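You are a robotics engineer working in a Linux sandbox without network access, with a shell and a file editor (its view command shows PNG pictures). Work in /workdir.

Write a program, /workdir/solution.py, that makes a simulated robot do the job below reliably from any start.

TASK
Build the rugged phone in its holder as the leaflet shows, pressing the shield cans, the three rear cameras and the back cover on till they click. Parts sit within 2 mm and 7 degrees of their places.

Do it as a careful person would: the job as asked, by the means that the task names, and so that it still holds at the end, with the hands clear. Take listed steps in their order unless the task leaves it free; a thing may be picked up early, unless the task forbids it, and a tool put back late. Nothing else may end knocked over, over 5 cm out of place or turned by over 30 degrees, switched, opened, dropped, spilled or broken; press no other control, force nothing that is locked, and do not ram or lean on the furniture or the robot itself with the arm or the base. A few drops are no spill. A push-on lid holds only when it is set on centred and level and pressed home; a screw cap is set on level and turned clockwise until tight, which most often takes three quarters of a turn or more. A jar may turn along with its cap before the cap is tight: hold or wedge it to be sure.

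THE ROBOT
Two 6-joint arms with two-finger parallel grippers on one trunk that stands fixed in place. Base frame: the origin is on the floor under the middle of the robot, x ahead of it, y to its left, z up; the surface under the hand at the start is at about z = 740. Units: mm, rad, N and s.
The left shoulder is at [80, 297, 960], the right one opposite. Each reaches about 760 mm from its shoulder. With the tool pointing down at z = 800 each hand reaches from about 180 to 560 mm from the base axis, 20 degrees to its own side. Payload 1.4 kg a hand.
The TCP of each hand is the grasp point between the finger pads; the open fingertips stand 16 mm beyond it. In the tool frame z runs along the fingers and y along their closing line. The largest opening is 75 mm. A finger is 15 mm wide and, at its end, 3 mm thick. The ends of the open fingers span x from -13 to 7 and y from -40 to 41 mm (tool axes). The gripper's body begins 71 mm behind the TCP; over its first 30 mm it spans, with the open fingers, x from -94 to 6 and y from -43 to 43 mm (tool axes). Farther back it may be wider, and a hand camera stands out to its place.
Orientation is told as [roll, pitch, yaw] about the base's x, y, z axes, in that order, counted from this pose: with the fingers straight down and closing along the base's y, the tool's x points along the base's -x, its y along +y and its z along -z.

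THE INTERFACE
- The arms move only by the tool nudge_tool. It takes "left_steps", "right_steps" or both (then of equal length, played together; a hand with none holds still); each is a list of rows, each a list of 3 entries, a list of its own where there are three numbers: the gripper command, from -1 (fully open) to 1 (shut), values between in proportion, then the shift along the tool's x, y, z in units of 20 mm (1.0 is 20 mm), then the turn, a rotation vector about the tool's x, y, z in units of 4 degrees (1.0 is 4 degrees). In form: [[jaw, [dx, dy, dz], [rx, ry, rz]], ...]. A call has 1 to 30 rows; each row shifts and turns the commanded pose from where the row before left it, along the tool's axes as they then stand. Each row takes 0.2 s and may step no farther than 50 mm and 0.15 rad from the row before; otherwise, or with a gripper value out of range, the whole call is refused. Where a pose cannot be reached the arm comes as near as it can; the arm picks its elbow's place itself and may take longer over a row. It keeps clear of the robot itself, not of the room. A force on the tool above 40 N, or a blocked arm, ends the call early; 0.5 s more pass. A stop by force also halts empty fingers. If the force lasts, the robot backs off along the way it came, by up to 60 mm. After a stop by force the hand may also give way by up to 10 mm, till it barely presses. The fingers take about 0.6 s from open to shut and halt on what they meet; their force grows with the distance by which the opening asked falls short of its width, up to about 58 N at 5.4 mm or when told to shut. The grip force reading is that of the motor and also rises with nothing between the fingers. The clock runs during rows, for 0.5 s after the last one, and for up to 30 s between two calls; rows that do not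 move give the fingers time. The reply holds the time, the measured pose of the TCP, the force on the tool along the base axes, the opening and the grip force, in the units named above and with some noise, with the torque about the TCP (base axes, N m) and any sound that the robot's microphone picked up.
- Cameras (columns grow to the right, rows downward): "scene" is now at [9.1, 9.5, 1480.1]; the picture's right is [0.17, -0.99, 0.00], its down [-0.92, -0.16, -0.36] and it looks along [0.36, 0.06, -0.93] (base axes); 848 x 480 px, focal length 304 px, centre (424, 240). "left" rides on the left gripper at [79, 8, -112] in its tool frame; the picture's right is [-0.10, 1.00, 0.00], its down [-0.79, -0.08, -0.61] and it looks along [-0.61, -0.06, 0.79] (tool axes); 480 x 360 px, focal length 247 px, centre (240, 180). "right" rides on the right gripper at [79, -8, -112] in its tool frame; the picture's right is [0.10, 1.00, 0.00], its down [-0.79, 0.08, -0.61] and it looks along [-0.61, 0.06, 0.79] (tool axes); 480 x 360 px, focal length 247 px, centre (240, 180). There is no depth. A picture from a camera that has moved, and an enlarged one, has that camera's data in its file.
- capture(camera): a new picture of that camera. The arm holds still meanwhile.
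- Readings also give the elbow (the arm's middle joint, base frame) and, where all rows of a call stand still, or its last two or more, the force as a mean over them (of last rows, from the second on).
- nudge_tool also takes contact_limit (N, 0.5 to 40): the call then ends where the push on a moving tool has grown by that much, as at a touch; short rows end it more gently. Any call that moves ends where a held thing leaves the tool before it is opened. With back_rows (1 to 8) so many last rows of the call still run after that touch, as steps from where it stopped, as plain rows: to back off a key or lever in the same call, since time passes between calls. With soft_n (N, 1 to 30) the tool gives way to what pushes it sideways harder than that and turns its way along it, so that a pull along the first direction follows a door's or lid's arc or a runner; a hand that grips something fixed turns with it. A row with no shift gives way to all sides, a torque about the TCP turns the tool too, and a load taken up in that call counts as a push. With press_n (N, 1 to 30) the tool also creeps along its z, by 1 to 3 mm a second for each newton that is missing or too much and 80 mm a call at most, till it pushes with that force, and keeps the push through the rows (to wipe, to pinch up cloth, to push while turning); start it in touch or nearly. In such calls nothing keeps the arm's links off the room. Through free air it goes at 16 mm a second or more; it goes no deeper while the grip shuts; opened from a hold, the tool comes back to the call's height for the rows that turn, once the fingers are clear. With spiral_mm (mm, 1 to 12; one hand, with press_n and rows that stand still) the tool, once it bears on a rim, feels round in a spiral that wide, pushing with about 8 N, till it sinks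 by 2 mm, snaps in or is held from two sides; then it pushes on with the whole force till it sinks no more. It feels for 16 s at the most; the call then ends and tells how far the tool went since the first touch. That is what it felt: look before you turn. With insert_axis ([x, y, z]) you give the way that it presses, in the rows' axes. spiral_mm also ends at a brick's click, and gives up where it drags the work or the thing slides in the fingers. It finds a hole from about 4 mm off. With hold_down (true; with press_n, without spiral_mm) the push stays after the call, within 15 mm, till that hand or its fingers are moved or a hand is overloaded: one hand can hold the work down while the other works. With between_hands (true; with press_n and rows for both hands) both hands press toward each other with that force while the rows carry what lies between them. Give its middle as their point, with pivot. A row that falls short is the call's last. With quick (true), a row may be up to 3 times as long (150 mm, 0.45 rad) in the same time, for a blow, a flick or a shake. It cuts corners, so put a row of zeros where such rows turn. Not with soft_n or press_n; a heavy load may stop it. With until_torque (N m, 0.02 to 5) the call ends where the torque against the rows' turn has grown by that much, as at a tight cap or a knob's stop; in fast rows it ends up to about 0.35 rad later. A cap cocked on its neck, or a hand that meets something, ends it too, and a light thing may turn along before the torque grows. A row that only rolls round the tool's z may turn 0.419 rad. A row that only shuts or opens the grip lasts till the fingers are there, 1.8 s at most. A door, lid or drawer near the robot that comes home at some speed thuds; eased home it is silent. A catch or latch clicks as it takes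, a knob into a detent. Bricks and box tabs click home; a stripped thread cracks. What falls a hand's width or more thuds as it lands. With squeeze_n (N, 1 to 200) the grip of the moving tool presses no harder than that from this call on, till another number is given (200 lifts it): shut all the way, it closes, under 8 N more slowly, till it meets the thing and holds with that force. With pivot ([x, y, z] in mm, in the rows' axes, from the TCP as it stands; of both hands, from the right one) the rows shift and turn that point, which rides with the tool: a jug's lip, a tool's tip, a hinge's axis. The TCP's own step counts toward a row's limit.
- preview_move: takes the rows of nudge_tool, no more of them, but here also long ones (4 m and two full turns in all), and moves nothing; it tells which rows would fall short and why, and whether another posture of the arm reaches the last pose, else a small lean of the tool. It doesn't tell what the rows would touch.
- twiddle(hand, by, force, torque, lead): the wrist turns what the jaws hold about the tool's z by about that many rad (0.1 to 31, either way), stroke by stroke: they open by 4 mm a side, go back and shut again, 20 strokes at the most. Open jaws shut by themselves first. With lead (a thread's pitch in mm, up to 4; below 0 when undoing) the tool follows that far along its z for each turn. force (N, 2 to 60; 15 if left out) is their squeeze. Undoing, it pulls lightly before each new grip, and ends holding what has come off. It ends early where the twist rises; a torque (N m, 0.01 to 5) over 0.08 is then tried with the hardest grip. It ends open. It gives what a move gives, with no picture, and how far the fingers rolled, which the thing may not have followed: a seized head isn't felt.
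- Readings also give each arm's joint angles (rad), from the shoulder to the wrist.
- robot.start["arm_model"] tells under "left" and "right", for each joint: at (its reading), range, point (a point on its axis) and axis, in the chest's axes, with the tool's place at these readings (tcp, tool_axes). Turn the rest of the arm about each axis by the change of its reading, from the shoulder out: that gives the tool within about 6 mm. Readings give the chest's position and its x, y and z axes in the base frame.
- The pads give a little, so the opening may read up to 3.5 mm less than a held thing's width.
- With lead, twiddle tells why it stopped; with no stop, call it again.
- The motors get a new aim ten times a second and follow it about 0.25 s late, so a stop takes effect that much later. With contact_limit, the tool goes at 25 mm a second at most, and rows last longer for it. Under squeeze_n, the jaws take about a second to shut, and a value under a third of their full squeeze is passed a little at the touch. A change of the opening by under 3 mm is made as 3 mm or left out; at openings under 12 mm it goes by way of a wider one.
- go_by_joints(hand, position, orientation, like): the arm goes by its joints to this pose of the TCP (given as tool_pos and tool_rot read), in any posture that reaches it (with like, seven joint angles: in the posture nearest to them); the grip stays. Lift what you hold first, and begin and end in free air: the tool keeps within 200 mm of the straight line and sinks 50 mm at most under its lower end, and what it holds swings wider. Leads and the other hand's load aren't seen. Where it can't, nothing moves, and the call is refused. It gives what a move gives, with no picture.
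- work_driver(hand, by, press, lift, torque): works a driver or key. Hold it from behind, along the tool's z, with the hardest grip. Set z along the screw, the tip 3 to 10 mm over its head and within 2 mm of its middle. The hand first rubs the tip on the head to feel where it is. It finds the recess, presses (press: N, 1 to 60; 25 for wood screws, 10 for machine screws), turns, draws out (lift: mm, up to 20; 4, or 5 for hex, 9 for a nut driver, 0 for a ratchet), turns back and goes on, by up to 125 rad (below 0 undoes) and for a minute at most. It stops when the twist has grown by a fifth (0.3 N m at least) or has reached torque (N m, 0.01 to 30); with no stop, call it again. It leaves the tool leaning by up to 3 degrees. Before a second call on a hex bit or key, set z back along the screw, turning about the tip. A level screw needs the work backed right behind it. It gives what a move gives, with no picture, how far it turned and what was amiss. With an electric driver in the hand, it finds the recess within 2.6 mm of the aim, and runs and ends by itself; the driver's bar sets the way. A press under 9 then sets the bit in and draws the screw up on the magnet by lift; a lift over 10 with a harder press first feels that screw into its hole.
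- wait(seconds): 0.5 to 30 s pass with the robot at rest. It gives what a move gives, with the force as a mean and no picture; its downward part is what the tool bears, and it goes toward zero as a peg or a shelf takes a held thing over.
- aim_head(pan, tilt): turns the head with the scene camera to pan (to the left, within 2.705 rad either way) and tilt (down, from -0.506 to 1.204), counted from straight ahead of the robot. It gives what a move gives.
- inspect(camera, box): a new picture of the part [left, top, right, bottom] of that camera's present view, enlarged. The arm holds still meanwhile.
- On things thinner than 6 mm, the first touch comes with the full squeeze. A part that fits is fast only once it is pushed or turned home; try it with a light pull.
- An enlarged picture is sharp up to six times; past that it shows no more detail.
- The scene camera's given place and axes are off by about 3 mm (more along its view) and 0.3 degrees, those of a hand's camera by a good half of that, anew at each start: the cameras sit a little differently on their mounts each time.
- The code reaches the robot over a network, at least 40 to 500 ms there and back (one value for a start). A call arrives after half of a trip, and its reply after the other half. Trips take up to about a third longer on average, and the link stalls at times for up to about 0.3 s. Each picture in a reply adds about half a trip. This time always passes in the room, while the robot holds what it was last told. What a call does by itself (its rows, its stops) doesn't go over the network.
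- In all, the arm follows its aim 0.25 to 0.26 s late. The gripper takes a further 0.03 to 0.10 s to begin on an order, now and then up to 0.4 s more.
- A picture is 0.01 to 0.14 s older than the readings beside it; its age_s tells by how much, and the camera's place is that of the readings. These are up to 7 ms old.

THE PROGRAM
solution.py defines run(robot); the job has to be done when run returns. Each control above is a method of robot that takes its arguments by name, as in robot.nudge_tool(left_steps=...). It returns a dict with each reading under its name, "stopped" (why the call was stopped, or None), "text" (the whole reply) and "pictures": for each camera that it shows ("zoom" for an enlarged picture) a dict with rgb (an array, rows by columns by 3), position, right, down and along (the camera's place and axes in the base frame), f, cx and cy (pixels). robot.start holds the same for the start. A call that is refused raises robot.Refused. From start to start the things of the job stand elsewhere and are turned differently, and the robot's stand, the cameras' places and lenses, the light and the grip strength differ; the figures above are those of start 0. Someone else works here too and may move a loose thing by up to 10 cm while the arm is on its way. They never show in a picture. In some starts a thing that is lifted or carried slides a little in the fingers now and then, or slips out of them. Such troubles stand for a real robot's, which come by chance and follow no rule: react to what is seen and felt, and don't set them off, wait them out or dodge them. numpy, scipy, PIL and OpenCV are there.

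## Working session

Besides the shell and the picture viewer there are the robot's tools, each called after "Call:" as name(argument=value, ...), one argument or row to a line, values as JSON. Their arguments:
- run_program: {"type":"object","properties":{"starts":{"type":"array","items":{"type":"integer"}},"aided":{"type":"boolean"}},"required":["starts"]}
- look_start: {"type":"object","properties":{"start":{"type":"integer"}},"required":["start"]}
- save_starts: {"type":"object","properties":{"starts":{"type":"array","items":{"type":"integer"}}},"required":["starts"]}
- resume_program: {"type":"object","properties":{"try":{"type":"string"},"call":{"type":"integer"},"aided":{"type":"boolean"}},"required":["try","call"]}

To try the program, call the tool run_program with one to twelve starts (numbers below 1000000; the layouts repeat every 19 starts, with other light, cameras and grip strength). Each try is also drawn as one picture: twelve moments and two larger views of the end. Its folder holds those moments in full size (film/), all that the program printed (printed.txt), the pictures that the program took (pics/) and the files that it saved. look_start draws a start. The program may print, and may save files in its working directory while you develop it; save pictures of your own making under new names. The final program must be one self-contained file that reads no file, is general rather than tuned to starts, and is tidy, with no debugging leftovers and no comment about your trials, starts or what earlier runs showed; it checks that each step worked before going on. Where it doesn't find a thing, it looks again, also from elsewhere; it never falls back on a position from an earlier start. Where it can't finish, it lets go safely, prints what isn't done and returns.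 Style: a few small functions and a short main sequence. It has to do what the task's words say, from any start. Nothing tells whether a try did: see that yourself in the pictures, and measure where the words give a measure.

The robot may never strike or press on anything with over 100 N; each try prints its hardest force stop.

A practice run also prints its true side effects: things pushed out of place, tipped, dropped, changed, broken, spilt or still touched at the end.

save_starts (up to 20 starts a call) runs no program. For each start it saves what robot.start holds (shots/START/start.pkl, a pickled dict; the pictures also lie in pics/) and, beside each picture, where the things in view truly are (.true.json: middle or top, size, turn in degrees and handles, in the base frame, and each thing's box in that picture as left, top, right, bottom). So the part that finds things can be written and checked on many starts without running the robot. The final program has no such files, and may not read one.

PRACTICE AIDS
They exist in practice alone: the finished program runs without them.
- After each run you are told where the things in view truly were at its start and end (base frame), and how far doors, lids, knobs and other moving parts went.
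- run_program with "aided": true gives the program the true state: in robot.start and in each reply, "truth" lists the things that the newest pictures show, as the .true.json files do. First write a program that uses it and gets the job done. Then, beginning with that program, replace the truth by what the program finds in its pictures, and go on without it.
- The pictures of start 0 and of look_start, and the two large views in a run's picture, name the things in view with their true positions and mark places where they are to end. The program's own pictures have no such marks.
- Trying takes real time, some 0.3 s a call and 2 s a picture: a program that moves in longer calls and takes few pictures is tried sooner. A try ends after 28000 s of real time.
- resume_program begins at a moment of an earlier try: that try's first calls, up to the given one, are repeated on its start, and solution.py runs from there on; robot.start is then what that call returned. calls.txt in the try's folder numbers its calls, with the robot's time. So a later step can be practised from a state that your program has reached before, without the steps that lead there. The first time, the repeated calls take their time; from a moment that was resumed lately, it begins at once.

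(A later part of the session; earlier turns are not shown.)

```bash
cd /workdir; cat src/g_job.py
```

```text
# ---------------------------------------------------------------- finding

# How far a part may be from where it is expected, along and about its axes.
RESTING, SIZED, LEFT, LOOSE = (3, 3, 0.05, 0.3, 0.3, 8), (3, 3, 1.5, 0.3, 0.3, 8), (1, 1, 0.2, 2, 2, 3), (6, 6, 6, 12, 12, 8)
STATIONS = [np.array([x, y, 0]) for x in (-150, 0) for y in (-260, -90, 90, 260)]


class Bench:
    """The arms, what lies where in the mat frame, and the grip on the part that is in a hand."""

    def __init__(self, robot):
        self.robot, self.arms = robot, [Arm(robot, side) for side in ('left', 'right')]
        self.grip = self.just_found = None
        self.where = {name: kit_place(name) for name in KIT}

    def things(self, *skip):
        return [(solids, np.eye(4)) for solids in (BOARD, HOLDER, FRAME)] + [(SHAPES[name], T) for name, T in self.where.items() if name not in skip]

    def goal(self, name):
        place, base = PARTS[name][:2]
        return (self.where[base] if base else np.eye(4)) @ pose(place)

    def in_place(self, name):
        off = inv(self.goal(name)) @ self.where[name]
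        return np.hypot(*off[:2, 3]) < 1.8 and -2.5 < off[2, 3] < 1.9 + (name in CLICKS) and lean_of(off) < 6 and abs(yaw_of(off)) < 6

    def take(self, arm):
        """Gets the other arm out of the way of one that is to work over the mat."""
        for other in self.arms:
            if other is not arm:
                other.park()


def kit_place(name):
    x, y, _, _, yaw = KIT[name]
    return flat(x, y, FOAM, yaw)


def find_mat(bench):
    """Finds the mat with the scene camera, or else with a hand's, and tells the arms where it is."""
    for camera, lean in (('scene', 0.1), ('scene', 0.5), ('left', 4), ('right', 4)):
        picture = bench.robot.capture(camera=camera)['pictures'][camera]
        view = View(picture, camera_pose(picture))
        guess = search(BOARD + HOLDER + FRAME, view, [], (480, 0, 748), 420, 0.3, 3)[1]
        mat, share = locate(BOARD + HOLDER + FRAME, guess, [view], [], (10, 10, 1, lean, lean, 2))
        say('mat', camera, mat[:3, 3], round(yaw_of(mat), 2), round(share, 2))
        for arm in bench.arms:
            arm.park()
        if share > 0.35:
            for arm in bench.arms:
                arm.errors[9:] = *mat[:3, 3], yaw_of(mat)
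            return
    raise Failed('the mat is not in sight')


def lookout(arm):
    """A pose high over the mat on an arm's own side."""
    return best_hand([arm], (-60, 130 if arm.side == 'left' else -130, 90), (0, 0, 0))[1]


def take_bearings(bench, arm):
    bench.take(arm)
    arm.go(lookout(arm))
    arm.look(bench.things())
    say('first look', arm.side, np.array(arm.share), arm.errors)


def calibrate(bench, arm):
    """Corrects the mount of an arm's camera by how it shows the fingertips over bare mat, at spot after spot till two agree."""
    bench.take(arm)
    start, eyes = lookout(arm), []
    hand = pose((0, 0, 36), start[:3, :3])
    eye, tips = carry(hand, arm.mount[:3, 3]), carry(hand, FINGERTIPS)
    behind = np.vstack([eye + (tip - eye) * eye[2] / (eye[2] - tip[2]) + patch((34, 30), 8) for tip in tips])
    hands = [pose(spot) @ hand for spot in SPOTS if bare(bench.things(), spot + behind)]
    costs = strain(arm, hands) + [np.linalg.norm((hand - start)[:3, 3]) / 100 for hand in hands]
    for k in np.argsort(costs)[:24:3]:
        with suppress(Failed):
            arm.go(hands[k])
            arm.look(bench.things())
            eye = arm.find_eye()
            eyes += [eye] * (eye is not None)
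        if any(np.linalg.norm(other - eyes[-1]) < 0.6 for other in eyes[:-1]):
            break
    if not eyes:
        raise Failed('the fingertips are not clear in the pictures')
    arm.mount = pose(np.median(eyes, 0), arm.mount[:3, :3])
    arm.cov[:6, :6] += np.eye(6) * 0.01 ** 2
    arm.look(bench.things())


def look_at(bench, arm, name, T):
    """A wide and an enlarged view of a part that is expected at a pose."""
    size = extent(name)
    return arm.look(bench.things(name), [(SHAPES[name], T)], (carry(T, (0, 0, size[2] / 2)), max(70, 1.4 * size.max())))


def go_over(bench, point, spot):
    """Takes an open hand to where a point lies at a spot of the hand's frame, and gives its arm."""
    arm, hand = best_hand(bench.arms, point, spot)
    bench.take(arm)
    arm.jaw = 75
    arm.go(hand)
    return arm


def survey(bench, name, point):
    """Looks down round a point from high up, and gives the pose of the best match for a part."""
    view = go_over(bench, point, (35, 0, -210)).look(bench.things(), close=(point, 380))[1]
    score, T = search(SHAPES[name], view, bench.things(), point, 160, 1.3, 6)
    say('  search', name, point, round(score, 3), T[:3, 3], round(yaw_of(T)))
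    if score < 0.12:
        raise Lost('nothing here looks like the ' + name)
    ray = T[:3, 3] - view.T[:3, 3]
    return pose(ray / ray[2] * max(heights(bench.things(), T[None, :3, 3])[0], 0)) @ T


def examine(bench, name, guess, last):
    """Looks at a loose part from two sides and gives its pose: of those that look alike, the one nearest to its last."""
    solids, others = SHAPES[name], bench.things()
    views = join(look_at(bench, go_over(bench, guess[:3, 3], (-10, 40 * s, -55)), name, guess) for s in SIDES)
    starts = [guess @ pose(rotation=turn('xyz', *lean, yaw)) for lean in ((0, 0), (20, 0), (-20, 0), (0, 9), (0, -9)) for yaw in (0, 180)]
    found = [locate(solids, guess, views[1::2], others, LEFT)] + [locate(solids, T, views[1::2], others, LOOSE, 15) for T in starts]
    T = max(found, key=lambda match: match[1] + evidence(solids, match[0], views[1::2], others))[0]
    found = [locate(solids, T @ flat(0, 0, 0, yaw), views, others, LOOSE) for yaw in range(0, 360, 90)]
    T, share = max(found, key=lambda match: match[1] - abs(yaw_of(inv(last) @ match[0])) / 3000)
    ground = heights(others, carry(T, patch(extent(name)[:2] - 2, 4)))
    say('   examined', name, np.array([t[1] for t in found]), T[:3, 3], round(yaw_of(T), 1), 'lean', round(lean_of(T), 1), 'evidence', round(evidence(solids, T, views[1::2], others), 2), 'ground', np.percentile(ground, (20, 100)))
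    needed = 0.5 if np.linalg.norm((T - last)[:3, 3]) < 5 else 0.8
    if evidence(solids, T, views[1::2], others) < max(0.03, needed - share) or share < 0.2 or T[2, 3] < np.percentile(ground, 20) - 2.5:
        raise Lost('this is not the ' + name)
    if lean_of(T) < 3 + 40 / extent(name).max() and abs(T[2, 3] - ground.max()) < 1.5:
        T, share = locate(solids, flat(*T[:2, 3], ground.max(), yaw_of(T)), views, others, RESTING)
        say('   level', round(share, 2), T[:3, 3], round(yaw_of(T), 1))
    return T


def find(bench, name, last, likely=False):
    """Searches for a part till it has been seen closely: at its last place if that is likely, round it, then all over the mat."""
    bench.where.pop(name, None)
    near = last[:3, 3] * (1, 1, 0)
    for point in [None] * likely + sorted([near, *STATIONS], key=lambda point: np.linalg.norm(point - near)):
        try:
            bench.where[name] = examine(bench, name, last if point is None else survey(bench, name, point), last)
            bench.just_found = name
            return
        except Failed as why:
            say('  not found:', why)
    raise Failed('the %s is not to be found' % name)


def see(bench, arm, name, spread):
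    """Looks at a part where it was last known to be. Tells whether it is there, and notes just where."""
    solids, T, others = SHAPES[name], bench.where[name], bench.things(name)
    views = look_at(bench, arm, name, T)
    near, far = (locate(solids, T, views, others, spread, reach) for reach in (0, 5))
    found, share = far if far[1] > max(near[1] + 0.12, 0.45) else near
    say('    see', np.array(arm.share), round(near[1], 2), brief(inv(T) @ near[0]), *(('|', round(far[1], 2), brief(inv(T) @ far[0])) if far[1] > near[1] + 0.05 else ()), *(('ev', round(evidence(solids, found, views[1:], others), 2)) if share < 0.45 else ()))
    there = share > 0.45 or evidence(solids, found, views[1:], others) > 0.4
    bench.where[name] = found if there else T
    return there


# ---------------------------------------------------------------- handling

def pick(bench, grip):
    """Takes a part into the hand."""
    arm, name = grip.arm, grip.name
    bench.take(arm)
    arm.jaw = opening = min(grip.width + grip.gaps[0], 75)
    arm.go(above(bench.where[name] @ grip.hand, 14))
    sure, bench.just_found = bench.just_found == name, None
    for attempt in range(8):
        if not (see(bench, arm, name, SIZED if name in FLAT else RESTING) or attempt or sure):
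            raise Lost('the %s is not where it was' % name)
        target, leeway = bench.where[name] @ grip.hand, 1 + attempt / 7
        if arm.settle(target, np.array([1.2, 2, 0.45]) * leeway, 3):
            # The joints may creep while the fingers shut.
            arm.grip(0, squeeze_n=30)
            if abs(arm.miss(target)[2]) < leeway:
                break
            say('  crept', arm.miss(target))
            arm.grip(opening)
    else:
        raise Failed('the fingers do not get round the ' + name)
    bench.grip = grip
    # The fingers have centred the part between them, and squared it unless it is round.
    off = step_of(inv(grip.axes) @ grip.hand @ inv(arm.pose()) @ bench.where[name] @ grip.axes)
    grip.held = inv(grip.hand) @ grip.axes @ step_pose(off * (1, 0, 1, 1, 1, name in ROUND)) @ inv(grip.axes)
    say('  gripped', round(arm.width, 2), 'of', grip.width, 'in hand', off[:3], np.degrees(off[3:]))
    if not -3.5 < arm.width - grip.width < 1:
        raise Lost('the fingers missed the ' + name)


def see_held(bench, grip):
    """Checks that the part is still in the hand, and gives its pose by a fresh look."""
    arm = grip.arm
    if arm.width < grip.width - 3.5:
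        raise Lost('the %s has slipped out' % grip.name)
    look_at(bench, arm, grip.name, arm.pose() @ grip.held)
    return arm.pose() @ grip.held


def put(bench, grip, goal):
    """Carries the held part to a goal and lowers it there, anew till it has gone all the way down."""
    arm, name, target, refusals = grip.arm, grip.name, goal @ inv(grip.held), 0
    rim = max(heights(bench.things(name), carry(goal, patch(extent(name)[:2] + 4, 1.5))).max() - goal[2, 3], 0)
    seated = max(overlap(bench.things(name), target, grip.width, 0) + 1, 2.3 if name in CLICKS else 1.7)
    level, slant = CARRY + max(grip.axes[2, 3] - 3, 0), SLANTS.get(name, 0)
    if name == 'back cover':
        # The cover hides the phone from the camera, so the hand first takes its bearings beside the goal.
        with suppress(Failed):
            arm.go(pose((-55, 0, rim + 15)) @ target, level)
            look_at(bench, arm, name, arm.pose() @ grip.held)
    arm.go(above(target, rim + 8), level)
    see_held(bench, grip)
    for attempt in range(12):
        arm.settle(arm.over(target, rim + 3.5, slant), (0.8, 0.8, 1.5) if rim > 5 else (1.2, 1.2, 1.5))
        arm.bear(above(target, 0.5), 4, slant)
        off = inv(goal) @ see_held(bench, grip)
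        aside = np.abs(off[:2, 3]).max()
        say('  down', attempt, 'rim', round(rim, 1), round(seated, 1), np.array(arm.share), brief(off), 'F', arm.force, 'snapped' * arm.snapped, 'width', arm.width)
        if arm.snapped or goal[2, 3] <= FOAM or -2.5 < off[2, 3] < seated and aside < 1.4:
            return
        refusals += aside < 1
        if refusals == 3:
            break
    raise Failed('the %s does not seat' % name)


def release(bench):
    """Lets go of the held part and lifts the hand off it."""
    grip, bench.grip = bench.grip, None
    arm = grip.arm
    bench.where[grip.name] = arm.pose() @ grip.held
    arm.send(arm.leaning(arm.q, [-0.15]))
    a = arm.pose()
    arm.jaw = min(max(grip.width, arm.width) + grip.gaps[1], 75)
    arm.send(arm.leaning(arm.q, [0, 0.2, 0.4, 0.4]))
    say('  released', (a @ grip.held - bench.where[grip.name])[:3, 3], (arm.pose() - a)[:3, 3], round(arm.width - arm.jaw, 1))
    arm.lift(14)


def lay_aside(bench):
    """After a mishap: lets go of what a hand still holds, on a free place if it can, and else right under the hand."""
    grip = bench.grip
    arm, name, things = grip.arm, grip.name, bench.things(grip.name)
    if arm.width > 2.5:
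        T = arm.pose() @ grip.held
        with suppress(Failed):
            if abs(T[2, 3] - bench.where[name][2, 3]) > 3 or np.linalg.norm((T - bench.where[name])[:2, 3]) > 8:
                cost, _, place = (0, grip, kit_place(name)) if name in THIN else stopover(bench.arms, name, [grip], T[:3, 3], bench.goal(name), things)
                say('  laying aside', name, cost, place is not None and place[:3, 3])
                if cost < np.inf:
                    put(bench, grip, place)
        T = arm.pose() @ grip.held
        with suppress(Failed):
            arm.bear(above(arm.pose(), min(heights(things, carry(T, patch(extent(name)[:2] - 4, 2))).max() - T[2, 3], 0)), 2)
    with suppress(Failed):
        release(bench)


def move(bench, name, aside=False):
    """Takes a part to its goal, or one leg toward it. After a mishap it finds the part again instead."""
    grip = None
    try:
        grip, place = plan(bench.arms, name, bench.where[name], bench.goal(name), bench.things(name), aside)
        say(name, grip.arm.side, grip.yaw, grip.tilt, 'cost', round(grip.cost, 2), grip.gaps, '' if place[2, 3] > FOAM else ('via', place[:3, 3], yaw_of(place)), 'clock', grip.arm.reply['clock'])
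        pick(bench, grip)
        put(bench, grip, place)
        release(bench)
        # Let go, a part sinks to its seat; one that has yet to click stays a little above it.
        T, fitted = bench.where[name], place[2, 3] > FOAM
        bench.where[name] = flat(*T[:2, 3], place[2, 3] + 1.2 * (fitted and name in CLICKS and not grip.arm.snapped), yaw_of(T))
        if not see(bench, grip.arm, name, LEFT) or fitted and not bench.in_place(name):
            say('  left', brief(inv(place) @ bench.where[name]))
            raise Lost('the %s lies amiss' % name)
        say('  left', brief(inv(place) @ bench.where[name]))
    except Failed as why:
        say('FAILED', name, why, [(arm.side, arm.width) for arm in bench.arms], bench.grip is not None)
        if grip and not isinstance(why, Lost):
            grip.arm.setbacks[name, grip.yaw] += 1
        if bench.grip:
            lay_aside(bench)
        find(bench, name, bench.where[name], likely=True)


def press(bench, name):
    """Presses on a part with the shut fingers, harder each time, till it clicks. Tells whether it is home."""
    arm, hand = best_hand(bench.arms, carry(bench.where[name], (0, 0, extent(name)[2])), (-5, 0, 0), TILTS[TILTS > 0])
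    bench.take(arm)
    arm.jaw = 0
    arm.go(above(hand, 10))
    forces = [15, 22, 29, 36]
    for _ in range(8):
        look_at(bench, arm, name, bench.where[name])
        arm.settle(arm.over(hand, 4), (1.5, 1.5, 1.5), 3)
        arm.bear(hand, 3)
        miss = arm.miss(hand) + (0, 0, (bench.where[name] - bench.goal(name))[2, 3])
        say('  on', miss, 'snapped' * arm.snapped)
        if np.hypot(*miss[:2]) < 2 and not arm.snapped:
            arm.push(forces.pop(0))
        arm.lift(10)
        if arm.snapped or not forces:
            break
    # A part that lies as deep as its seat and takes the hardest push has clicked unheard.
    return arm.snapped or not forces and miss[2] < 0.8


# ---------------------------------------------------------------- the job

def uncover(bench, name):
    """Lays aside on the mat whatever leans on a part."""
    for other in 3 * list(bench.where):
        T = bench.where[other]
        if other != name and lean_of(T) > 3 and (heights([(SHAPES[name], bench.where[name])], carry(T, patch(extent(other)[:2] + 4, 3))) > 0).any():
            say('clearing', other)
            move(bench, other, aside=True)


def fit_part(bench, name):
    """Puts one part in its place in the phone, and clicks it in if it is of that kind."""
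    uncover(bench, name)
    for arm in bench.arms:
        arm.snapped = False
    for _ in range(10):
        move(bench, name)
        if name not in CLICKS and bench.in_place(name):
            return
        with suppress(Failed):
            if name in CLICKS and (any(arm.snapped for arm in bench.arms) or bench.in_place(name) and press(bench, name)):
                bench.where[name] = bench.goal(name)
                return
        say('AGAIN', name, brief(inv(bench.goal(name)) @ bench.where[name]))
    raise Failed('the %s does not go in' % name)


def run(robot):
    bench, todo = Bench(robot), list(PARTS)
    try:
        find_mat(bench)
        bracket = bench.where.pop('camera bracket')
        for arm in bench.arms:
            take_bearings(bench, arm)
        find(bench, 'back cover', pose(2 * MAT_MIDDLE))
        find(bench, 'camera bracket', bracket)
        for arm in bench.arms[::-1]:
            calibrate(bench, arm)
        while todo:
            fit_part(bench, todo[0])
            say('DONE', todo[0], round(time.time() - T0))
            todo.pop(0)
    except (Failed, robot.Refused) as why:
        print('Stopped because %s. Not fitted: %s.' % (why, ', '.join(todo)))
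        say('GAVE UP', why)
        if bench.grip:
            lay_aside(bench)
    for arm in bench.arms:
        with suppress(Failed):
            arm.park()
```

```bash
cd /workdir; cat src/e_arm.py src/f_plan.py
```

```text
# ---------------------------------------------------------------- arms
# A hand's pose has its origin between the ends of the fingers, y along the closing line, z up the fingers and
# x away from its camera.

UPRIGHT = np.diag([-1.0, 1.0, -1.0])
TIPS = pose((2, 0, 16), UPRIGHT)
JOINTS = [0, 1, 3, 4, 5, 6]
STIFFNESS = np.array([80, 80, 80, 10, 10, 10]) * 1000.0
FRICTION = np.array([0.0045, 0.013, 0.009, 0.007, 0.0085, 0.005])
SLACK, BENT, CARRY, NEAR = 0.0025, 0.42, 48, 340
# A finger's sections: height, the far edge's x and the thickness.
FINGER = np.array([[0, 8, 3.2], [20, 26, 7.5], [60, 67, 24], [75, 80, 27]])
# The front edge of the plate that the arms stand on, in the base frame.
PLATE = np.array([163, 0, 856])
# Balls round the hand's bulk, the camera first: their middles in the hand's frame, and their radii.
BULK, RADII = np.array([(-77, 0, 128, 1), *((x, 50 * s, 71, 1) for x in (1, 92) for s in SIDES)]), np.array([24, 10, 10, 10, 10])
FINGERTIPS = np.array([[-4, -39.35, 0.85], [-4, 39.35, 0.85]])


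class Failed(Exception):
    """A step didn't work."""


class Stopped(Failed):
    """The robot ended a move early."""


class Lost(Failed):
    """A part isn't where it was."""


def hand_pose(p, yaw, tilt):
    return pose(p, turn('yz', -tilt, yaw))


class Chain:
    """The joints and links of one arm, in the base frame."""

    def __init__(self, start, side):
        model, chest = start['arm_model'][side], np.array(start['chest position'])
        self.at, self.range = np.array(model['at'])[JOINTS], np.array(model['range'])[JOINTS].T + [[0.02], [-0.02]]
        self.range[0, 2] = BENT
        self.points, self.axes = np.array(model['point'])[JOINTS] + chest, unit(np.array(model['axis'])[JOINTS])
        self.home = pose(model['tcp'] + chest, Rotation.from_matrix(np.transpose(model['tool_axes'])).as_matrix()) @ TIPS

    def forward(self, q):
        """The hand's poses and Jacobians for rows of joint angles."""
        q = np.atleast_2d(q)
        spins = Rotation.from_rotvec(((q - self.at)[..., None] * self.axes).reshape(-1, 3)).as_matrix().reshape(-1, 6, 3, 3)
        T, axes, points = np.tile(np.eye(4), (len(q), 1, 1)), np.zeros((len(q), 6, 3)), np.zeros((len(q), 6, 3))
        for j in range(6):
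            axes[:, j], points[:, j] = T[:, :3, :3] @ self.axes[j], T[:, :3, :3] @ self.points[j] + T[:, :3, 3]
            T[:, :3, :3] = T[:, :3, :3] @ spins[:, j]
            T[:, :3, 3] = points[:, j] - T[:, :3, :3] @ self.points[j]
        T = T @ self.home
        return T, np.concatenate([np.cross(axes, T[:, None, :3, 3] - points), axes], 2).mT

    def inverse(self, T, q=None, rounds=20, offsets=0):
        """Joint angles for the hand's poses, and by how many mm each falls short."""
        T, scale = np.reshape(T, (-1, 4, 4)), np.array([1, 1, 1, 200, 200, 200])
        if q is None:
            bearing = np.arctan2(*(T[:, :2, 3] - self.points[0, :2]).T[::-1])
            roll = (np.arctan2(-T[:, 0, 1], T[:, 1, 1]) - bearing + np.pi) % (2 * np.pi) - np.pi
            mirror = np.sign(self.axes[0, 2])
            q = np.c_[mirror * bearing, np.tile([0.8, 1.3, 1.0, 1.57], (len(T), 1)), -mirror * roll]
        q = np.atleast_2d(q)
        for _ in range(rounds):
            now, J = self.forward(q + offsets)
            gap = scale * np.c_[T[:, :3, 3] - now[:, :3, 3], Rotation.from_matrix(T[:, :3, :3] @ now[:, :3, :3].mT).as_rotvec()]
            J, step = J * scale[:, None], 0 * q
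            for _ in range(2):
                J = J * ~((q <= self.range[0]) & (step < 0) | (q >= self.range[1]) & (step > 0))[:, None]
                step = np.linalg.solve(J.mT @ J + 4 * np.eye(6), J.mT @ gap[..., None])[..., 0]
            q = np.clip(q + step / np.maximum(1, np.abs(step).max(1, keepdims=True) / 0.3), *self.range)
        return q, np.linalg.norm(gap, axis=1)


class Arm(Chain):
    """One arm: its readings, what has been learnt about their errors, and moves that allow for its friction."""

    def __init__(self, robot, side):
        super().__init__(robot.start, side)
        self.robot, self.side, self.jaw = robot, side, 75.0
        self.parked, self.snapped, self.setbacks = False, False, Counter()
        # The readings' errors: six joint offsets, the sag of three joints under load, and the mat's place and turn.
        self.errors, self.cov = np.zeros(13), np.diag(np.r_[[0.04] * 6, [0.015] * 3, 8, 8, 6, 0.6] ** 2)
        # How far each joint trails its command: whichever way it moves, and on top of that against its motion.
        self.drag, self.drag_cov = np.c_[np.zeros(6), FRICTION], np.tile(np.diag([0.005, 0.002]) ** 2, (6, 1, 1))
        self.q = np.array(robot.start[side + '_joint angles'])[JOINTS]
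        self.turret = self.q[0]
        self.note(robot.start)
        self.aim, self.command = self.reading, self.q
        self.mount = inv(self.reading) @ camera_pose(robot.start['pictures'][side])
        self.reset()

    def note(self, reply):
        """Takes in the readings of a reply."""
        self.reply, self.width, self.force = reply, reply[self.side + '_width'], np.array(reply[self.side + '_force'])
        axes = Rotation.from_euler('xyz', reply[self.side + '_tool_rot']).as_matrix() @ UPRIGHT
        self.snapped |= 'snap' in reply['text'] or 'click' in reply['text']
        self.reading = pose(reply[self.side + '_tool_pos'], axes) @ TIPS
        q = self.inverse(self.reading, np.array(reply[self.side + '_joint angles'])[JOINTS], 2)[0][0]
        moved, self.q = np.abs(q - self.q).sum(), q
        self.turret = np.clip(self.turret, q[0] - SLACK, q[0] + SLACK)
        self.cov[:6, :6] += np.eye(6) * 0.002 ** 2 * min(moved, 1)
        self.drag_cov[:, 0, 0] += np.array([0.001, 0.003, 0.003, 0.003, 0.002, 0.001]) ** 2 * moved ** 2 + 0.0003 ** 2

    def offsets(self, q, errors):
        return errors[:6] + np.r_[0, errors[6:9], 0, 0] * self.forward(q)[1][:, 2] / 300

    def pose(self, change=0):
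        """Where the hand truly is, in the mat frame."""
        errors = self.errors + change
        return inv(flat(*errors[9:])) @ self.forward(np.r_[self.turret, self.q[1:]] + self.offsets(self.q, errors))[0][0]

    def angles(self, targets):
        """What the joints read with the hand at poses in the mat frame, and by how many mm each falls short."""
        targets = flat(*self.errors[9:]) @ targets
        q = self.inverse(targets, rounds=12)[0]
        offsets = self.offsets(q - self.errors[:6], self.errors)
        return self.inverse(targets, q - offsets, 6, offsets)

    def reach(self, target):
        q, short = self.angles(target)
        if short[0] > 1:
            raise Failed('a pose is out of reach')
        return q[0]

    def learn(self, seen, cov):
        """Corrects the errors by the camera's pose as a picture shows it."""
        ahead = self.mount @ pose((0, 0, FOCUS))
        back = inv(self.pose() @ ahead)
        H = np.transpose([step_of(back @ self.pose(d * 1e-5) @ ahead) / 1e-5 for d in np.eye(13)])
        gain = self.cov @ H.T @ np.linalg.inv(H @ self.cov @ H.T + cov)
        self.errors = self.errors + gain @ step_of(back @ seen @ pose((0, 0, FOCUS)))
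        self.cov = self.cov - gain @ H @ self.cov
        self.cov = (self.cov + self.cov.T) / 2

    def row(self, start, end, share=1.0):
        """The robot's row for a share of the way from one aim to another."""
        step = share * step_of(TIPS @ inv(start) @ end @ inv(TIPS))
        return [float(np.clip(1 - self.jaw / 37.5, -1, 1)), list(step[:3] / 20), list(np.degrees(step[3:]) / 4)]

    def send(self, commands, **options):
        """Moves through the commanded joint angles, one row each, or more where the steps are long."""
        rows = []
        for aim in self.forward(np.clip(commands, *self.range))[0]:
            step = step_of(TIPS @ inv(self.aim) @ aim @ inv(TIPS))
            for k in range(int(max(np.linalg.norm(step[:3]) / 45, np.linalg.norm(step[3:]) / 0.14)) + 1, 0, -1):
                rows.append(self.row(self.aim, aim, 1 / k))
                self.aim = self.aim @ inv(TIPS) @ step_pose(np.r_[np.multiply(rows[-1][1], 20), np.radians(rows[-1][2]) * 4]) @ TIPS
        self.command = commands[-1]
        for first in range(0, len(rows), 30):
            self.note(self.robot.nudge_tool(**{self.side + '_steps': rows[first:first + 30]}, **options))
            why = self.reply['stopped'] or ('out of reach' in self.reply['text'] and 'the arm fell short')
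            if why:
                say('STOP', why, self.force, self.width, self.reply['text'].splitlines()[-1][:200])
                self.aim, self.command = self.reading, self.q + self.drag[:, 0]
                self.reset()
                raise Stopped(why)

    def reset(self):
        """Sets the robot's own aim to the command anew: the two drift apart over many moves."""
        command = np.clip(self.command, *self.range)
        aim = self.forward(command)[0][0]
        tool = aim @ inv(TIPS)
        with suppress(self.robot.Refused):
            self.note(self.robot.go_by_joints(hand=self.side, position=list(tool[:3, 3]), like=list(np.insert(command, 2, 0)),
                                              orientation=list(Rotation.from_matrix(tool[:3, :3] @ UPRIGHT).as_euler('xyz'))))
            self.aim = aim

    def trailed(self, command, way):
        """Learns from how far the joints have stayed behind a command after a free move the given ways."""
        H = np.c_[np.ones(6), way]
        PH = np.einsum('jab,jb->ja', self.drag_cov, H)
        gain = PH / ((PH * H).sum(1) + 0.003 ** 2)[:, None]
        self.drag += gain * np.clip(command - self.q - (self.drag * H).sum(1), -0.012, 0.012)[:, None]
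        self.drag_cov -= gain[:, :, None] * PH[:, None]

    def rise(self, q, slant=0):
        """Joint steps that raise the fingertips by 1 mm, at a slant toward y, with every joint in motion so that none sticks."""
        J = self.forward(q)[1][0]
        return np.linalg.solve(np.vstack([J[:3], np.eye(6)[[0, 2, 5]]]), [0, slant, 1, 0.0008, -0.0016, 0.0006])

    def column(self, q, heights, way=-1, slant=0):
        """Commands that go down (-1) or up (1) through the given heights above the joint angles."""
        up = self.rise(q, slant)
        return q + self.drag[:, 0] + way * self.drag[:, 1] * np.sign(up) + np.outer(heights, up)

    def leaning(self, q, ways):
        """Commands that stay at the joint angles, and take up so much of the friction against going down (-1) or up (1)."""
        return self.column(q, np.zeros(len(ways)), np.c_[ways])

    def over(self, target, height, slant=0):
        """The pose that the hand passes at a height on its way down to a target."""
        q = self.reach(target)
        low, high = self.forward([q, q + height * self.rise(q, slant)])[0]
        return pose(target[:3, 3] + (0, slant * height, height), (target @ inv(low) @ high)[:3, :3])

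    def bearing(self, q, forces):
        """Commands that press straight down from the joint angles with the given forces."""
        return self.column(q, [0]) - np.outer(forces, self.forward(q)[1][0, 2] / STIFFNESS)

    def miss(self, target):
        """How far the fingertips are from a pose: ahead, along the closing line and above it."""
        return (self.pose() - target)[:3, 3] @ turn('z', np.degrees(np.arctan2(-target[0, 1], target[1, 1])))

    def come_down(self, target, height=20, before=None):
        """Comes straight down to a pose in free air from above it."""
        q = self.reach(target) - np.r_[SLACK, np.zeros(5)]
        if before is None:
            before = self.column(self.q, np.array([0.15, 0.4, 0.8]) * max(target[2, 3] + height - self.pose()[2, 3], 0), 1)
        commands = [*before, *self.column(q, height * np.array([1, 1, 0.6, 0.3, 0.12, 0.04, 0]))]
        self.send([*commands, commands[-1], q + self.drag[:, 0]])
        self.trailed(commands[-1], -np.sign(self.rise(q)))
        self.turret = self.q[0] + SLACK

    def settle(self, target, tolerance, tries=4):
        """Comes down to a pose anew, so many times at most, till it is met. Tells whether no move was needed."""
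        for count in range(tries):
            say('    settle', count, self.miss(target))
            if (np.abs(self.miss(target)) < tolerance).all():
                return not count
            self.come_down(target)
        return False

    def bear(self, target, force, slant=0):
        """Sinks onto a pose from a little above it, bears on it with a force and eases off, as no click is heard between calls."""
        q = self.reach(target) - np.r_[SLACK, np.zeros(5)]
        self.send([*self.column(q, self.miss(target)[2] * np.array([0.85, 0.6, 0.35, 0.15, 0.05, 0]), slant=slant),
                   *self.bearing(q, force * np.array([0.1, 0.25, 0.5, 0.75, 1, 1, 1, 1, 0.6, 0.2])), *self.leaning(q, [-0.8, -0.4])])
        self.turret = self.q[0] + SLACK

    def push(self, force):
        """Presses straight down from where the fingers bear, up to a force, and eases off again."""
        with suppress(Stopped):
            self.send([*self.bearing(self.q, force * np.r_[0:9, 8, 8, 6, 4, 2, 1, 0] / 8), *self.leaning(self.q, [-0.5, 0])])
        say('  press', self.side, force, self.snapped, self.force)

    def lift(self, height):
        """Goes straight up."""
        self.send([*self.leaning(self.q, [0.5]), *self.column(self.q, [0, 2, 5, min(9, height), height, height], 1)])

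    def meets_body(self, commands):
        """Asks the robot whether its own body is in the way of the commands."""
        aims = [self.aim, *self.forward(np.clip(commands, *self.range))[0]]
        return min(aim[0, 3] for aim in aims) < NEAR and 'body' in self.robot.preview_move(
            **{self.side + '_steps': [self.row(start, end) for start, end in zip(aims, aims[1:])]})['text']

    def route(self, target, level=CARRY):
        """Commands that lead round the robot's body to a level above a pose, and that level's height. None if there is no such way."""
        q, height = self.reach(target), max(20, level - target[2, 3])
        ends = np.array([self.command, self.column(q, [height])[0]])
        places = self.forward(ends)[0][:, :3, 3]
        count = int(max(np.linalg.norm(places[1] - places[0]) / 22, np.abs(ends[1] - ends[0]).max() / 0.09)) + 2
        share = (1 - np.cos(np.pi * np.arange(1, count) / count))[:, None] / 2
        path = ends[0] + share * (ends[1] - ends[0])
        poses = self.forward(path)[0]
        for bulge in (0, 40, 90):
            poses[:, :3, 3] = places[0] + share * (places[1] - places[0]) + np.sqrt(np.sin(np.pi * share)) * (bulge, 0, 0)
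            path = self.inverse(poses, path, 6)[0]
            if not self.meets_body([*path[::count // 24 + 1], *self.column(q, [height, 0])]):
                return path, height
            if bulge == 90: say('    body', self.side, bulge, target[:3, 3], round(yaw_of(target)), round(lean_of(target)))
        return None

    def can_go(self, target):
        """Whether there is a way to a pose, with some room to spare toward the robot."""
        with suppress(Failed):
            return (flat(*self.errors[9:]) @ target)[0, 3] > NEAR or self.route(pose((-4, 0, -4)) @ target) is not None
        return False

    def go(self, target, level=CARRY):
        """Goes up to a level, over to a pose and down to it."""
        self.parked = False
        if self.pose()[2, 3] < level - 3:
            self.lift(level - self.pose()[2, 3])
        self.reset()
        route = self.route(target, level)
        if route is None:
            raise Failed("the robot's body is in the way")
        self.come_down(target, route[1], route[0])

    def park(self):
        if not self.parked:
            self.go(inv(flat(*self.errors[9:])) @ hand_pose((250, 400 if self.side == 'left' else -400, 950), 0, 0))
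        self.parked = True

    def grip(self, jaw, **options):
        self.jaw = jaw
        self.send([self.command] * 2, **options)

    def view(self, box=None):
        """A new picture of the hand's camera, or of a part of its view, with the fingers and the robot's plate masked."""
        if box is None:
            picture = self.robot.capture(camera=self.side)['pictures'][self.side]
        else:
            picture = self.robot.inspect(camera=self.side, box=[float(b) for b in box])['pictures']['zoom']
        view = View(picture, self.mount, box is not None)
        for s in SIDES:
            corners = np.array([[(x, s * (self.width / 2 + y), z) for x in (-5.3, far) for y in (-0.2, thick + 1)] for z, far, thick in FINGER])
            for k in range(len(FINGER) - 1):
                outline = cv2.convexHull(np.rint(view.pixels(corners[k:k + 2].reshape(-1, 3))).astype(np.int32))
                cv2.fillConvexPoly(view.free, outline, 0)
        view.free[max(0, int(view.pixels(np.array([-5, 40, 74]))[1])):] = 0
        view.T = self.pose() @ self.mount
        eye = flat(*self.errors[9:]) @ view.T
        if eye[2, 3] > PLATE[2]:
            normal = np.cross(PLATE + (8, 0, 0) - eye[:3, 3], (0, 1, 0)) @ eye[:3, :3]
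            v, u = np.indices(view.free.shape)
            view.free[normal[0] * (u - view.centre[0]) + normal[1] * (v - view.centre[1]) + normal[2] * view.f < 0] = 0
        view.free = cv2.erode(view.free, np.ones((7, 7), np.uint8))
        return view

    def find_eye(self):
        """The camera's place on the hand, by where it shows the open fingertips against the mat. None if they aren't clear."""
        rays = []
        for point in FINGERTIPS:
            middle = View(self.robot.start['pictures'][self.side], self.mount).pixels(point)
            view = self.view(np.r_[middle - (40, 30), middle + (40, 30)])
            view.T, tip = self.mount, fingertip(view)
            if tip is None:
                return None
            rays.append(view.rays(tip[None])[0])
        across = np.eye(3) - np.einsum('ka,kb->kab', rays, rays)
        eye = np.linalg.lstsq(np.vstack(across), np.einsum('kab,kb->ka', across, FINGERTIPS).ravel())[0]
        miss = np.abs(np.einsum('kab,kb->ka', across, FINGERTIPS - eye)).max()
        say('tips', self.side, round(miss, 3), eye - self.mount[:3, 3])
        return eye if miss < 0.4 and np.linalg.norm(eye - self.mount[:3, 3]) < 9 else None

    def look(self, things, others=(), close=None):
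        """Looks, finds the hand's true pose by the things of known place, and gives the views.

        close: a point in the mat frame and the size in mm of what is to be seen enlarged round it.
        """
        views = [self.view()]
        guess, best = views[0].T, (0, None, None)
        for reach, roll in ((0, 0), (40, 0), (60, 4), (60, -4), (60, 8), (60, -8)):
            views[0].T = guess @ inv(self.mount) @ flat(0, 0, 0, roll) @ self.mount
            best = max(best, (*place_camera(views, things, others, reach), views[0].T), key=lambda b: b[0])
            if best[0] > 0.6:
                break
        share, cov, views[0].T = best
        self.share = [share]
        if share < 0.4:
            say('NO BEARINGS', share)
            raise Failed('the hand camera finds no bearings')
        if close is not None:
            point, size = close
            half = np.clip(size / 2 * views[0].f / np.linalg.norm(point - guess[:3, 3]), 40, 200) * np.array([1, 0.75])
            middle = np.clip(views[0].pixels(point), half, (480, 360) - half)
            views.append(self.view(np.r_[middle - half, middle + half]))
            views[1].T = views[0].T
            # The phone has some play in its holder, so the holder doesn't count for a close look at something small.
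            things, holder = ([thing for thing in things if (thing[0] is HOLDER and size < 200) == wanted] for wanted in (False, True))
            share, cov = place_camera(views, things, [*others, *holder], 0, rounds=(8, 5, 3))
            self.share += [share]
        self.learn(views[0].T, 4 * cov + np.diag([0.03] * 3 + [0.0008] * 3) ** 2)
        for view in views:
            view.T = self.pose() @ self.mount
        return views


# ---------------------------------------------------------------- planning

TILTS = np.arange(-30, 41, 5)
GAPS = (22, 12, 8, 5, 3.5)
SPOTS = np.array([(x, y, 0.0) for x in range(-200, 81, 20) for y in range(-320, 321, 20)])


def above(T, height):
    return pose((0, 0, height)) @ T


def extent(name):
    """A part's size along x and y, and its height."""
    solids = np.asarray(SHAPES[name])
    return np.r_[2 * (np.abs(solids[:, :2]) + solids[:, 2:4]).max(0), solids[:, 5].max()]


def patch(size, step):
    """Points all over a rectangle round the origin."""
    return np.array([(x, y, 0) for x in np.linspace(-size[0] / 2, size[0] / 2, int(size[0] / step) + 2)
                     for y in np.linspace(-size[1] / 2, size[1] / 2, int(size[1] / step) + 2)])


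def heights(things, points):
    """The top of whatever stands under each point."""
    top = np.full(len(points), -8.0)
    for solids, T in things:
        local = carry(inv(T), points)
        solids = np.asarray(solids)
        solids = solids[((solids[:, :2] + solids[:, 2:4] > local[:, :2].min(0)) & (solids[:, :2] - solids[:, 2:4] < local[:, :2].max(0))).all(1)]
        beyond = np.maximum(np.abs(local[:, None, :2] - solids[:, :2]) - solids[:, 2:4] + solids[:, 6:7], 0)
        inside = np.linalg.norm(beyond, axis=2) <= solids[:, 6]
        top = np.maximum(top, np.where(inside, points[:, 2:] + solids[:, 5] - local[:, 2:], -8).max(1, initial=-8))
    return top


def bare(things, points, overhang=0):
    """Whether only the mat lies under the points, or the table up to so many mm beside the mat."""
    return (np.abs(points - MAT_MIDDLE)[:, :2] < np.add(MAT_SHAPE[0][2:4], overhang)).all() and heights(things, points).max() < 0.5


def overlap(things, hand, width, gap, margin=0):
    """How much higher the hand has to be for its fingers to clear the things by a margin while they open from a width by a gap."""
    points = []
    for z in (0, 1.5, 3, 5, 8, 12):
        far, thick = (np.interp(z, FINGER[:, 0], FINGER[:, k]) for k in (1, 2))
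        points += [(x, s * (width / 2 + y), z) for x in np.linspace(-5.5 - margin, far + 0.5 + margin, 9) for s in SIDES
                   for y in np.linspace(0.4, thick + gap / 2 + 0.3 + margin, 7)]
    points = carry(hand, points)
    return (heights(things, points) - points[:, 2]).max()


def strain(arm, hands):
    """What it costs an arm to work at each of the poses: infinite where it can't."""
    q, short = arm.angles(np.array(hands))
    room = np.minimum(q - arm.range[0], arm.range[1] - q)
    # How far the hand stays from the robot's plate, and its camera ahead of that.
    beyond = (arm.forward(q)[0] @ BULK.T)[:, [0, 2]] - PLATE[[0, 2], None]
    clear, ahead = (np.linalg.norm(np.maximum(beyond, 0), axis=1) - RADII).min(1), beyond[:, 0, 0]
    cost = (np.maximum(0.35 - room, 0) * (1, 1, 20, 10, 10, 5)).sum(1) + np.interp(clear, (-10, 7, 30), (10, 2.3, 0)) + 0.05 * np.maximum(55 - ahead, 0)
    return np.where((short < 0.5) & (room.min(1) > 0.1) & (clear > -10) & (ahead > 7), cost, np.inf)


class Grip:
    """A way to hold a part: the arm, the hand's pose and its level axes in the part's frame, the part's width there, and the cost."""

    def __init__(self, arm, name, yaw, tilt, shift):
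        self.arm, self.name, self.yaw, self.tilt = arm, name, yaw, tilt
        self.width, low = (np.broadcast_to(pair, 2)[int(yaw % 180 == 0)] for pair in PARTS[name][2:])
        # The fingertips' lowest corner, and how far from the part's middle it goes for the pads to bear evenly.
        corner, ahead = (-5, -np.interp(tilt, (0, 10, 20, 35), (6.5, 5, 3.5, 2))) if tilt >= 0 else (8, max(7 + 0.28 * tilt, 1))
        self.axes = flat(0, 0, low, yaw) @ pose((-shift, 0, 0))
        self.hand = self.axes @ hand_pose((ahead * (0.7 if name in ROUND else 1), 0, 0), 0, tilt) @ pose((-corner, 0, 0))
        self.cost = ((tilt - 7) / 14) ** 2 + (shift / 20) ** 2 + 2.5 * arm.setbacks[name, yaw]
        self.gaps, self.held = [GAPS[0], GAPS[1]], None

    def make_room(self, ends, things):
        """Chooses how far to open at the source (0) and the goal (1), and holds higher where the fingers need it."""
        raised = 0
        for end, T in ends.items():
            # At the goal the fingers may come to rest on firm things; else they have to clear everything.
            near = [(solids, above(at, -1.1 if end and any(solids is firm for firm in FIRM) else 0.3))
                    for solids, at in (*things, (SHAPES[self.name], T))]
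            options = [(max(overlap(near, T @ self.hand, self.width, gap - 2 * end, (1 - end) * max(gap - 5, 0) / 5), 0), gap)
                       for gap in np.minimum(GAPS[end:], SNUG.get(self.name, 75 - self.width))]
            lift, self.gaps[end] = min(options, key=lambda option: 6 * option[0] + (15, 6)[end] / option[1])
            raised, self.cost = max(raised, lift), self.cost + (15, 6)[end] / self.gaps[end] - 0.5
        self.hand, self.cost = above(self.hand, raised), self.cost + 6 * raised if raised < 1.2 else np.inf


def best_grip(arm, name, yaw, ends, things):
    """The best grip of an arm on a part from one side, for its source (0), its goal (1) or both."""
    shifts = (0, -18, 18) if PARTS[name][2][yaw % 180 > 0] > 50 else (0,)
    grips = [Grip(arm, name, yaw, tilt, shift) for tilt in TILTS for shift in shifts]
    for grip, cost in zip(grips, sum(strain(arm, [T @ grip.hand for grip in grips]) for T in ends.values())):
        grip.cost += cost
    best, least = None, np.inf
    for grip in sorted(grips, key=lambda grip: grip.cost):
        if grip.cost < least:
            grip.make_room(ends, things)
        if grip.cost < least and (0 not in ends or arm.can_go(ends[0] @ grip.hand)):
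            best, least = grip, grip.cost
    return best


def good_grips(arms, name, ends, things):
    """The best grips on a part from its different sides, the best of all first."""
    yaws = [yaw for yaw in range(0, 360, 30 if name in ROUND else 90) if PARTS[name][2][yaw % 180 == 0]]
    return sorted(filter(None, (best_grip(arm, name, yaw, ends, things) for arm in arms for yaw in yaws)), key=lambda grip: grip.cost)[:6]


def stopover(arms, name, grips, near, goal, things):
    """The cost, the one of the grips, and the free place on the mat near a point that are best for taking a part on to its goal."""
    size = extent(name)[:2] + 24
    spots = sorted(SPOTS[::2], key=lambda spot: np.linalg.norm(spot - near) + np.linalg.norm(spot - goal[:3, 3]))
    spots = [spot for spot in spots if bare(things, spot + patch([size.min()] * 2, 7))][:24]
    places = [T for spot in spots for yaw in range(0, 360, 15) for T in [flat(*spot, yaw)] if bare(things, carry(T, patch(size, 7)), size.max() / 4)]
    legs = [grips, good_grips(arms, name, {1: goal}, things)]
    if not (places and all(legs)):
        return np.inf, None, None
    first, second = (np.array([grip.cost + strain(grip.arm, [T @ grip.hand for T in places]) for grip in leg]) for leg in legs)
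    costs = first + second.min(0) + [1.5 * (heights(things, carry(T, patch(size + 20, 7))).max() > 0.5) for T in places]
    grip, place = np.unravel_index(costs.argmin(), costs.shape)
    return costs.min(), grips[grip], places[place]


def plan(arms, name, source, goal, things, aside=False):
    """The grip for a part and where to put it: at its goal, or at a stopover if that is asked for or no one grip does well at both ends."""
    best = [(np.inf, None, None)] if aside else [(grip.cost, grip, goal) for grip in good_grips(arms, name, {0: source, 1: goal}, things)]
    if not best or best[0][0] > 4 and (aside or name not in THIN):
        cost, grip, place = stopover(arms, name, good_grips(arms, name, {0: source}, things), source[:3, 3], goal, things)
        best.append((cost + 3, grip, place))
    cost, grip, place = min(best, key=lambda option: option[0])
    if cost == np.inf:
        raise Failed('no grip suits the ' + name)
    return grip, place


def best_hand(arms, point, spot, tilts=TILTS):
    """The arm and the hand's pose that best bring a spot of the hand's frame to a point."""
    turns = np.array([(yaw, tilt) for yaw in range(-180, 180, 15) for tilt in tilts])
    hands = [hand_pose(point, yaw, tilt) @ pose(np.negative(spot)) for yaw, tilt in turns]
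    costs = np.array([strain(arm, hands) + (((turns - (0, 8)) / (150, 9)) ** 2).sum(1) for arm in arms])
    for arm, hand in zip(*np.unravel_index(np.argsort(costs, axis=None)[:40], costs.shape)):
        if costs[arm, hand] < np.inf and arms[arm].can_go(hands[hand]):
            return arms[arm], hands[hand]
    raise Failed('a place is out of reach')
```

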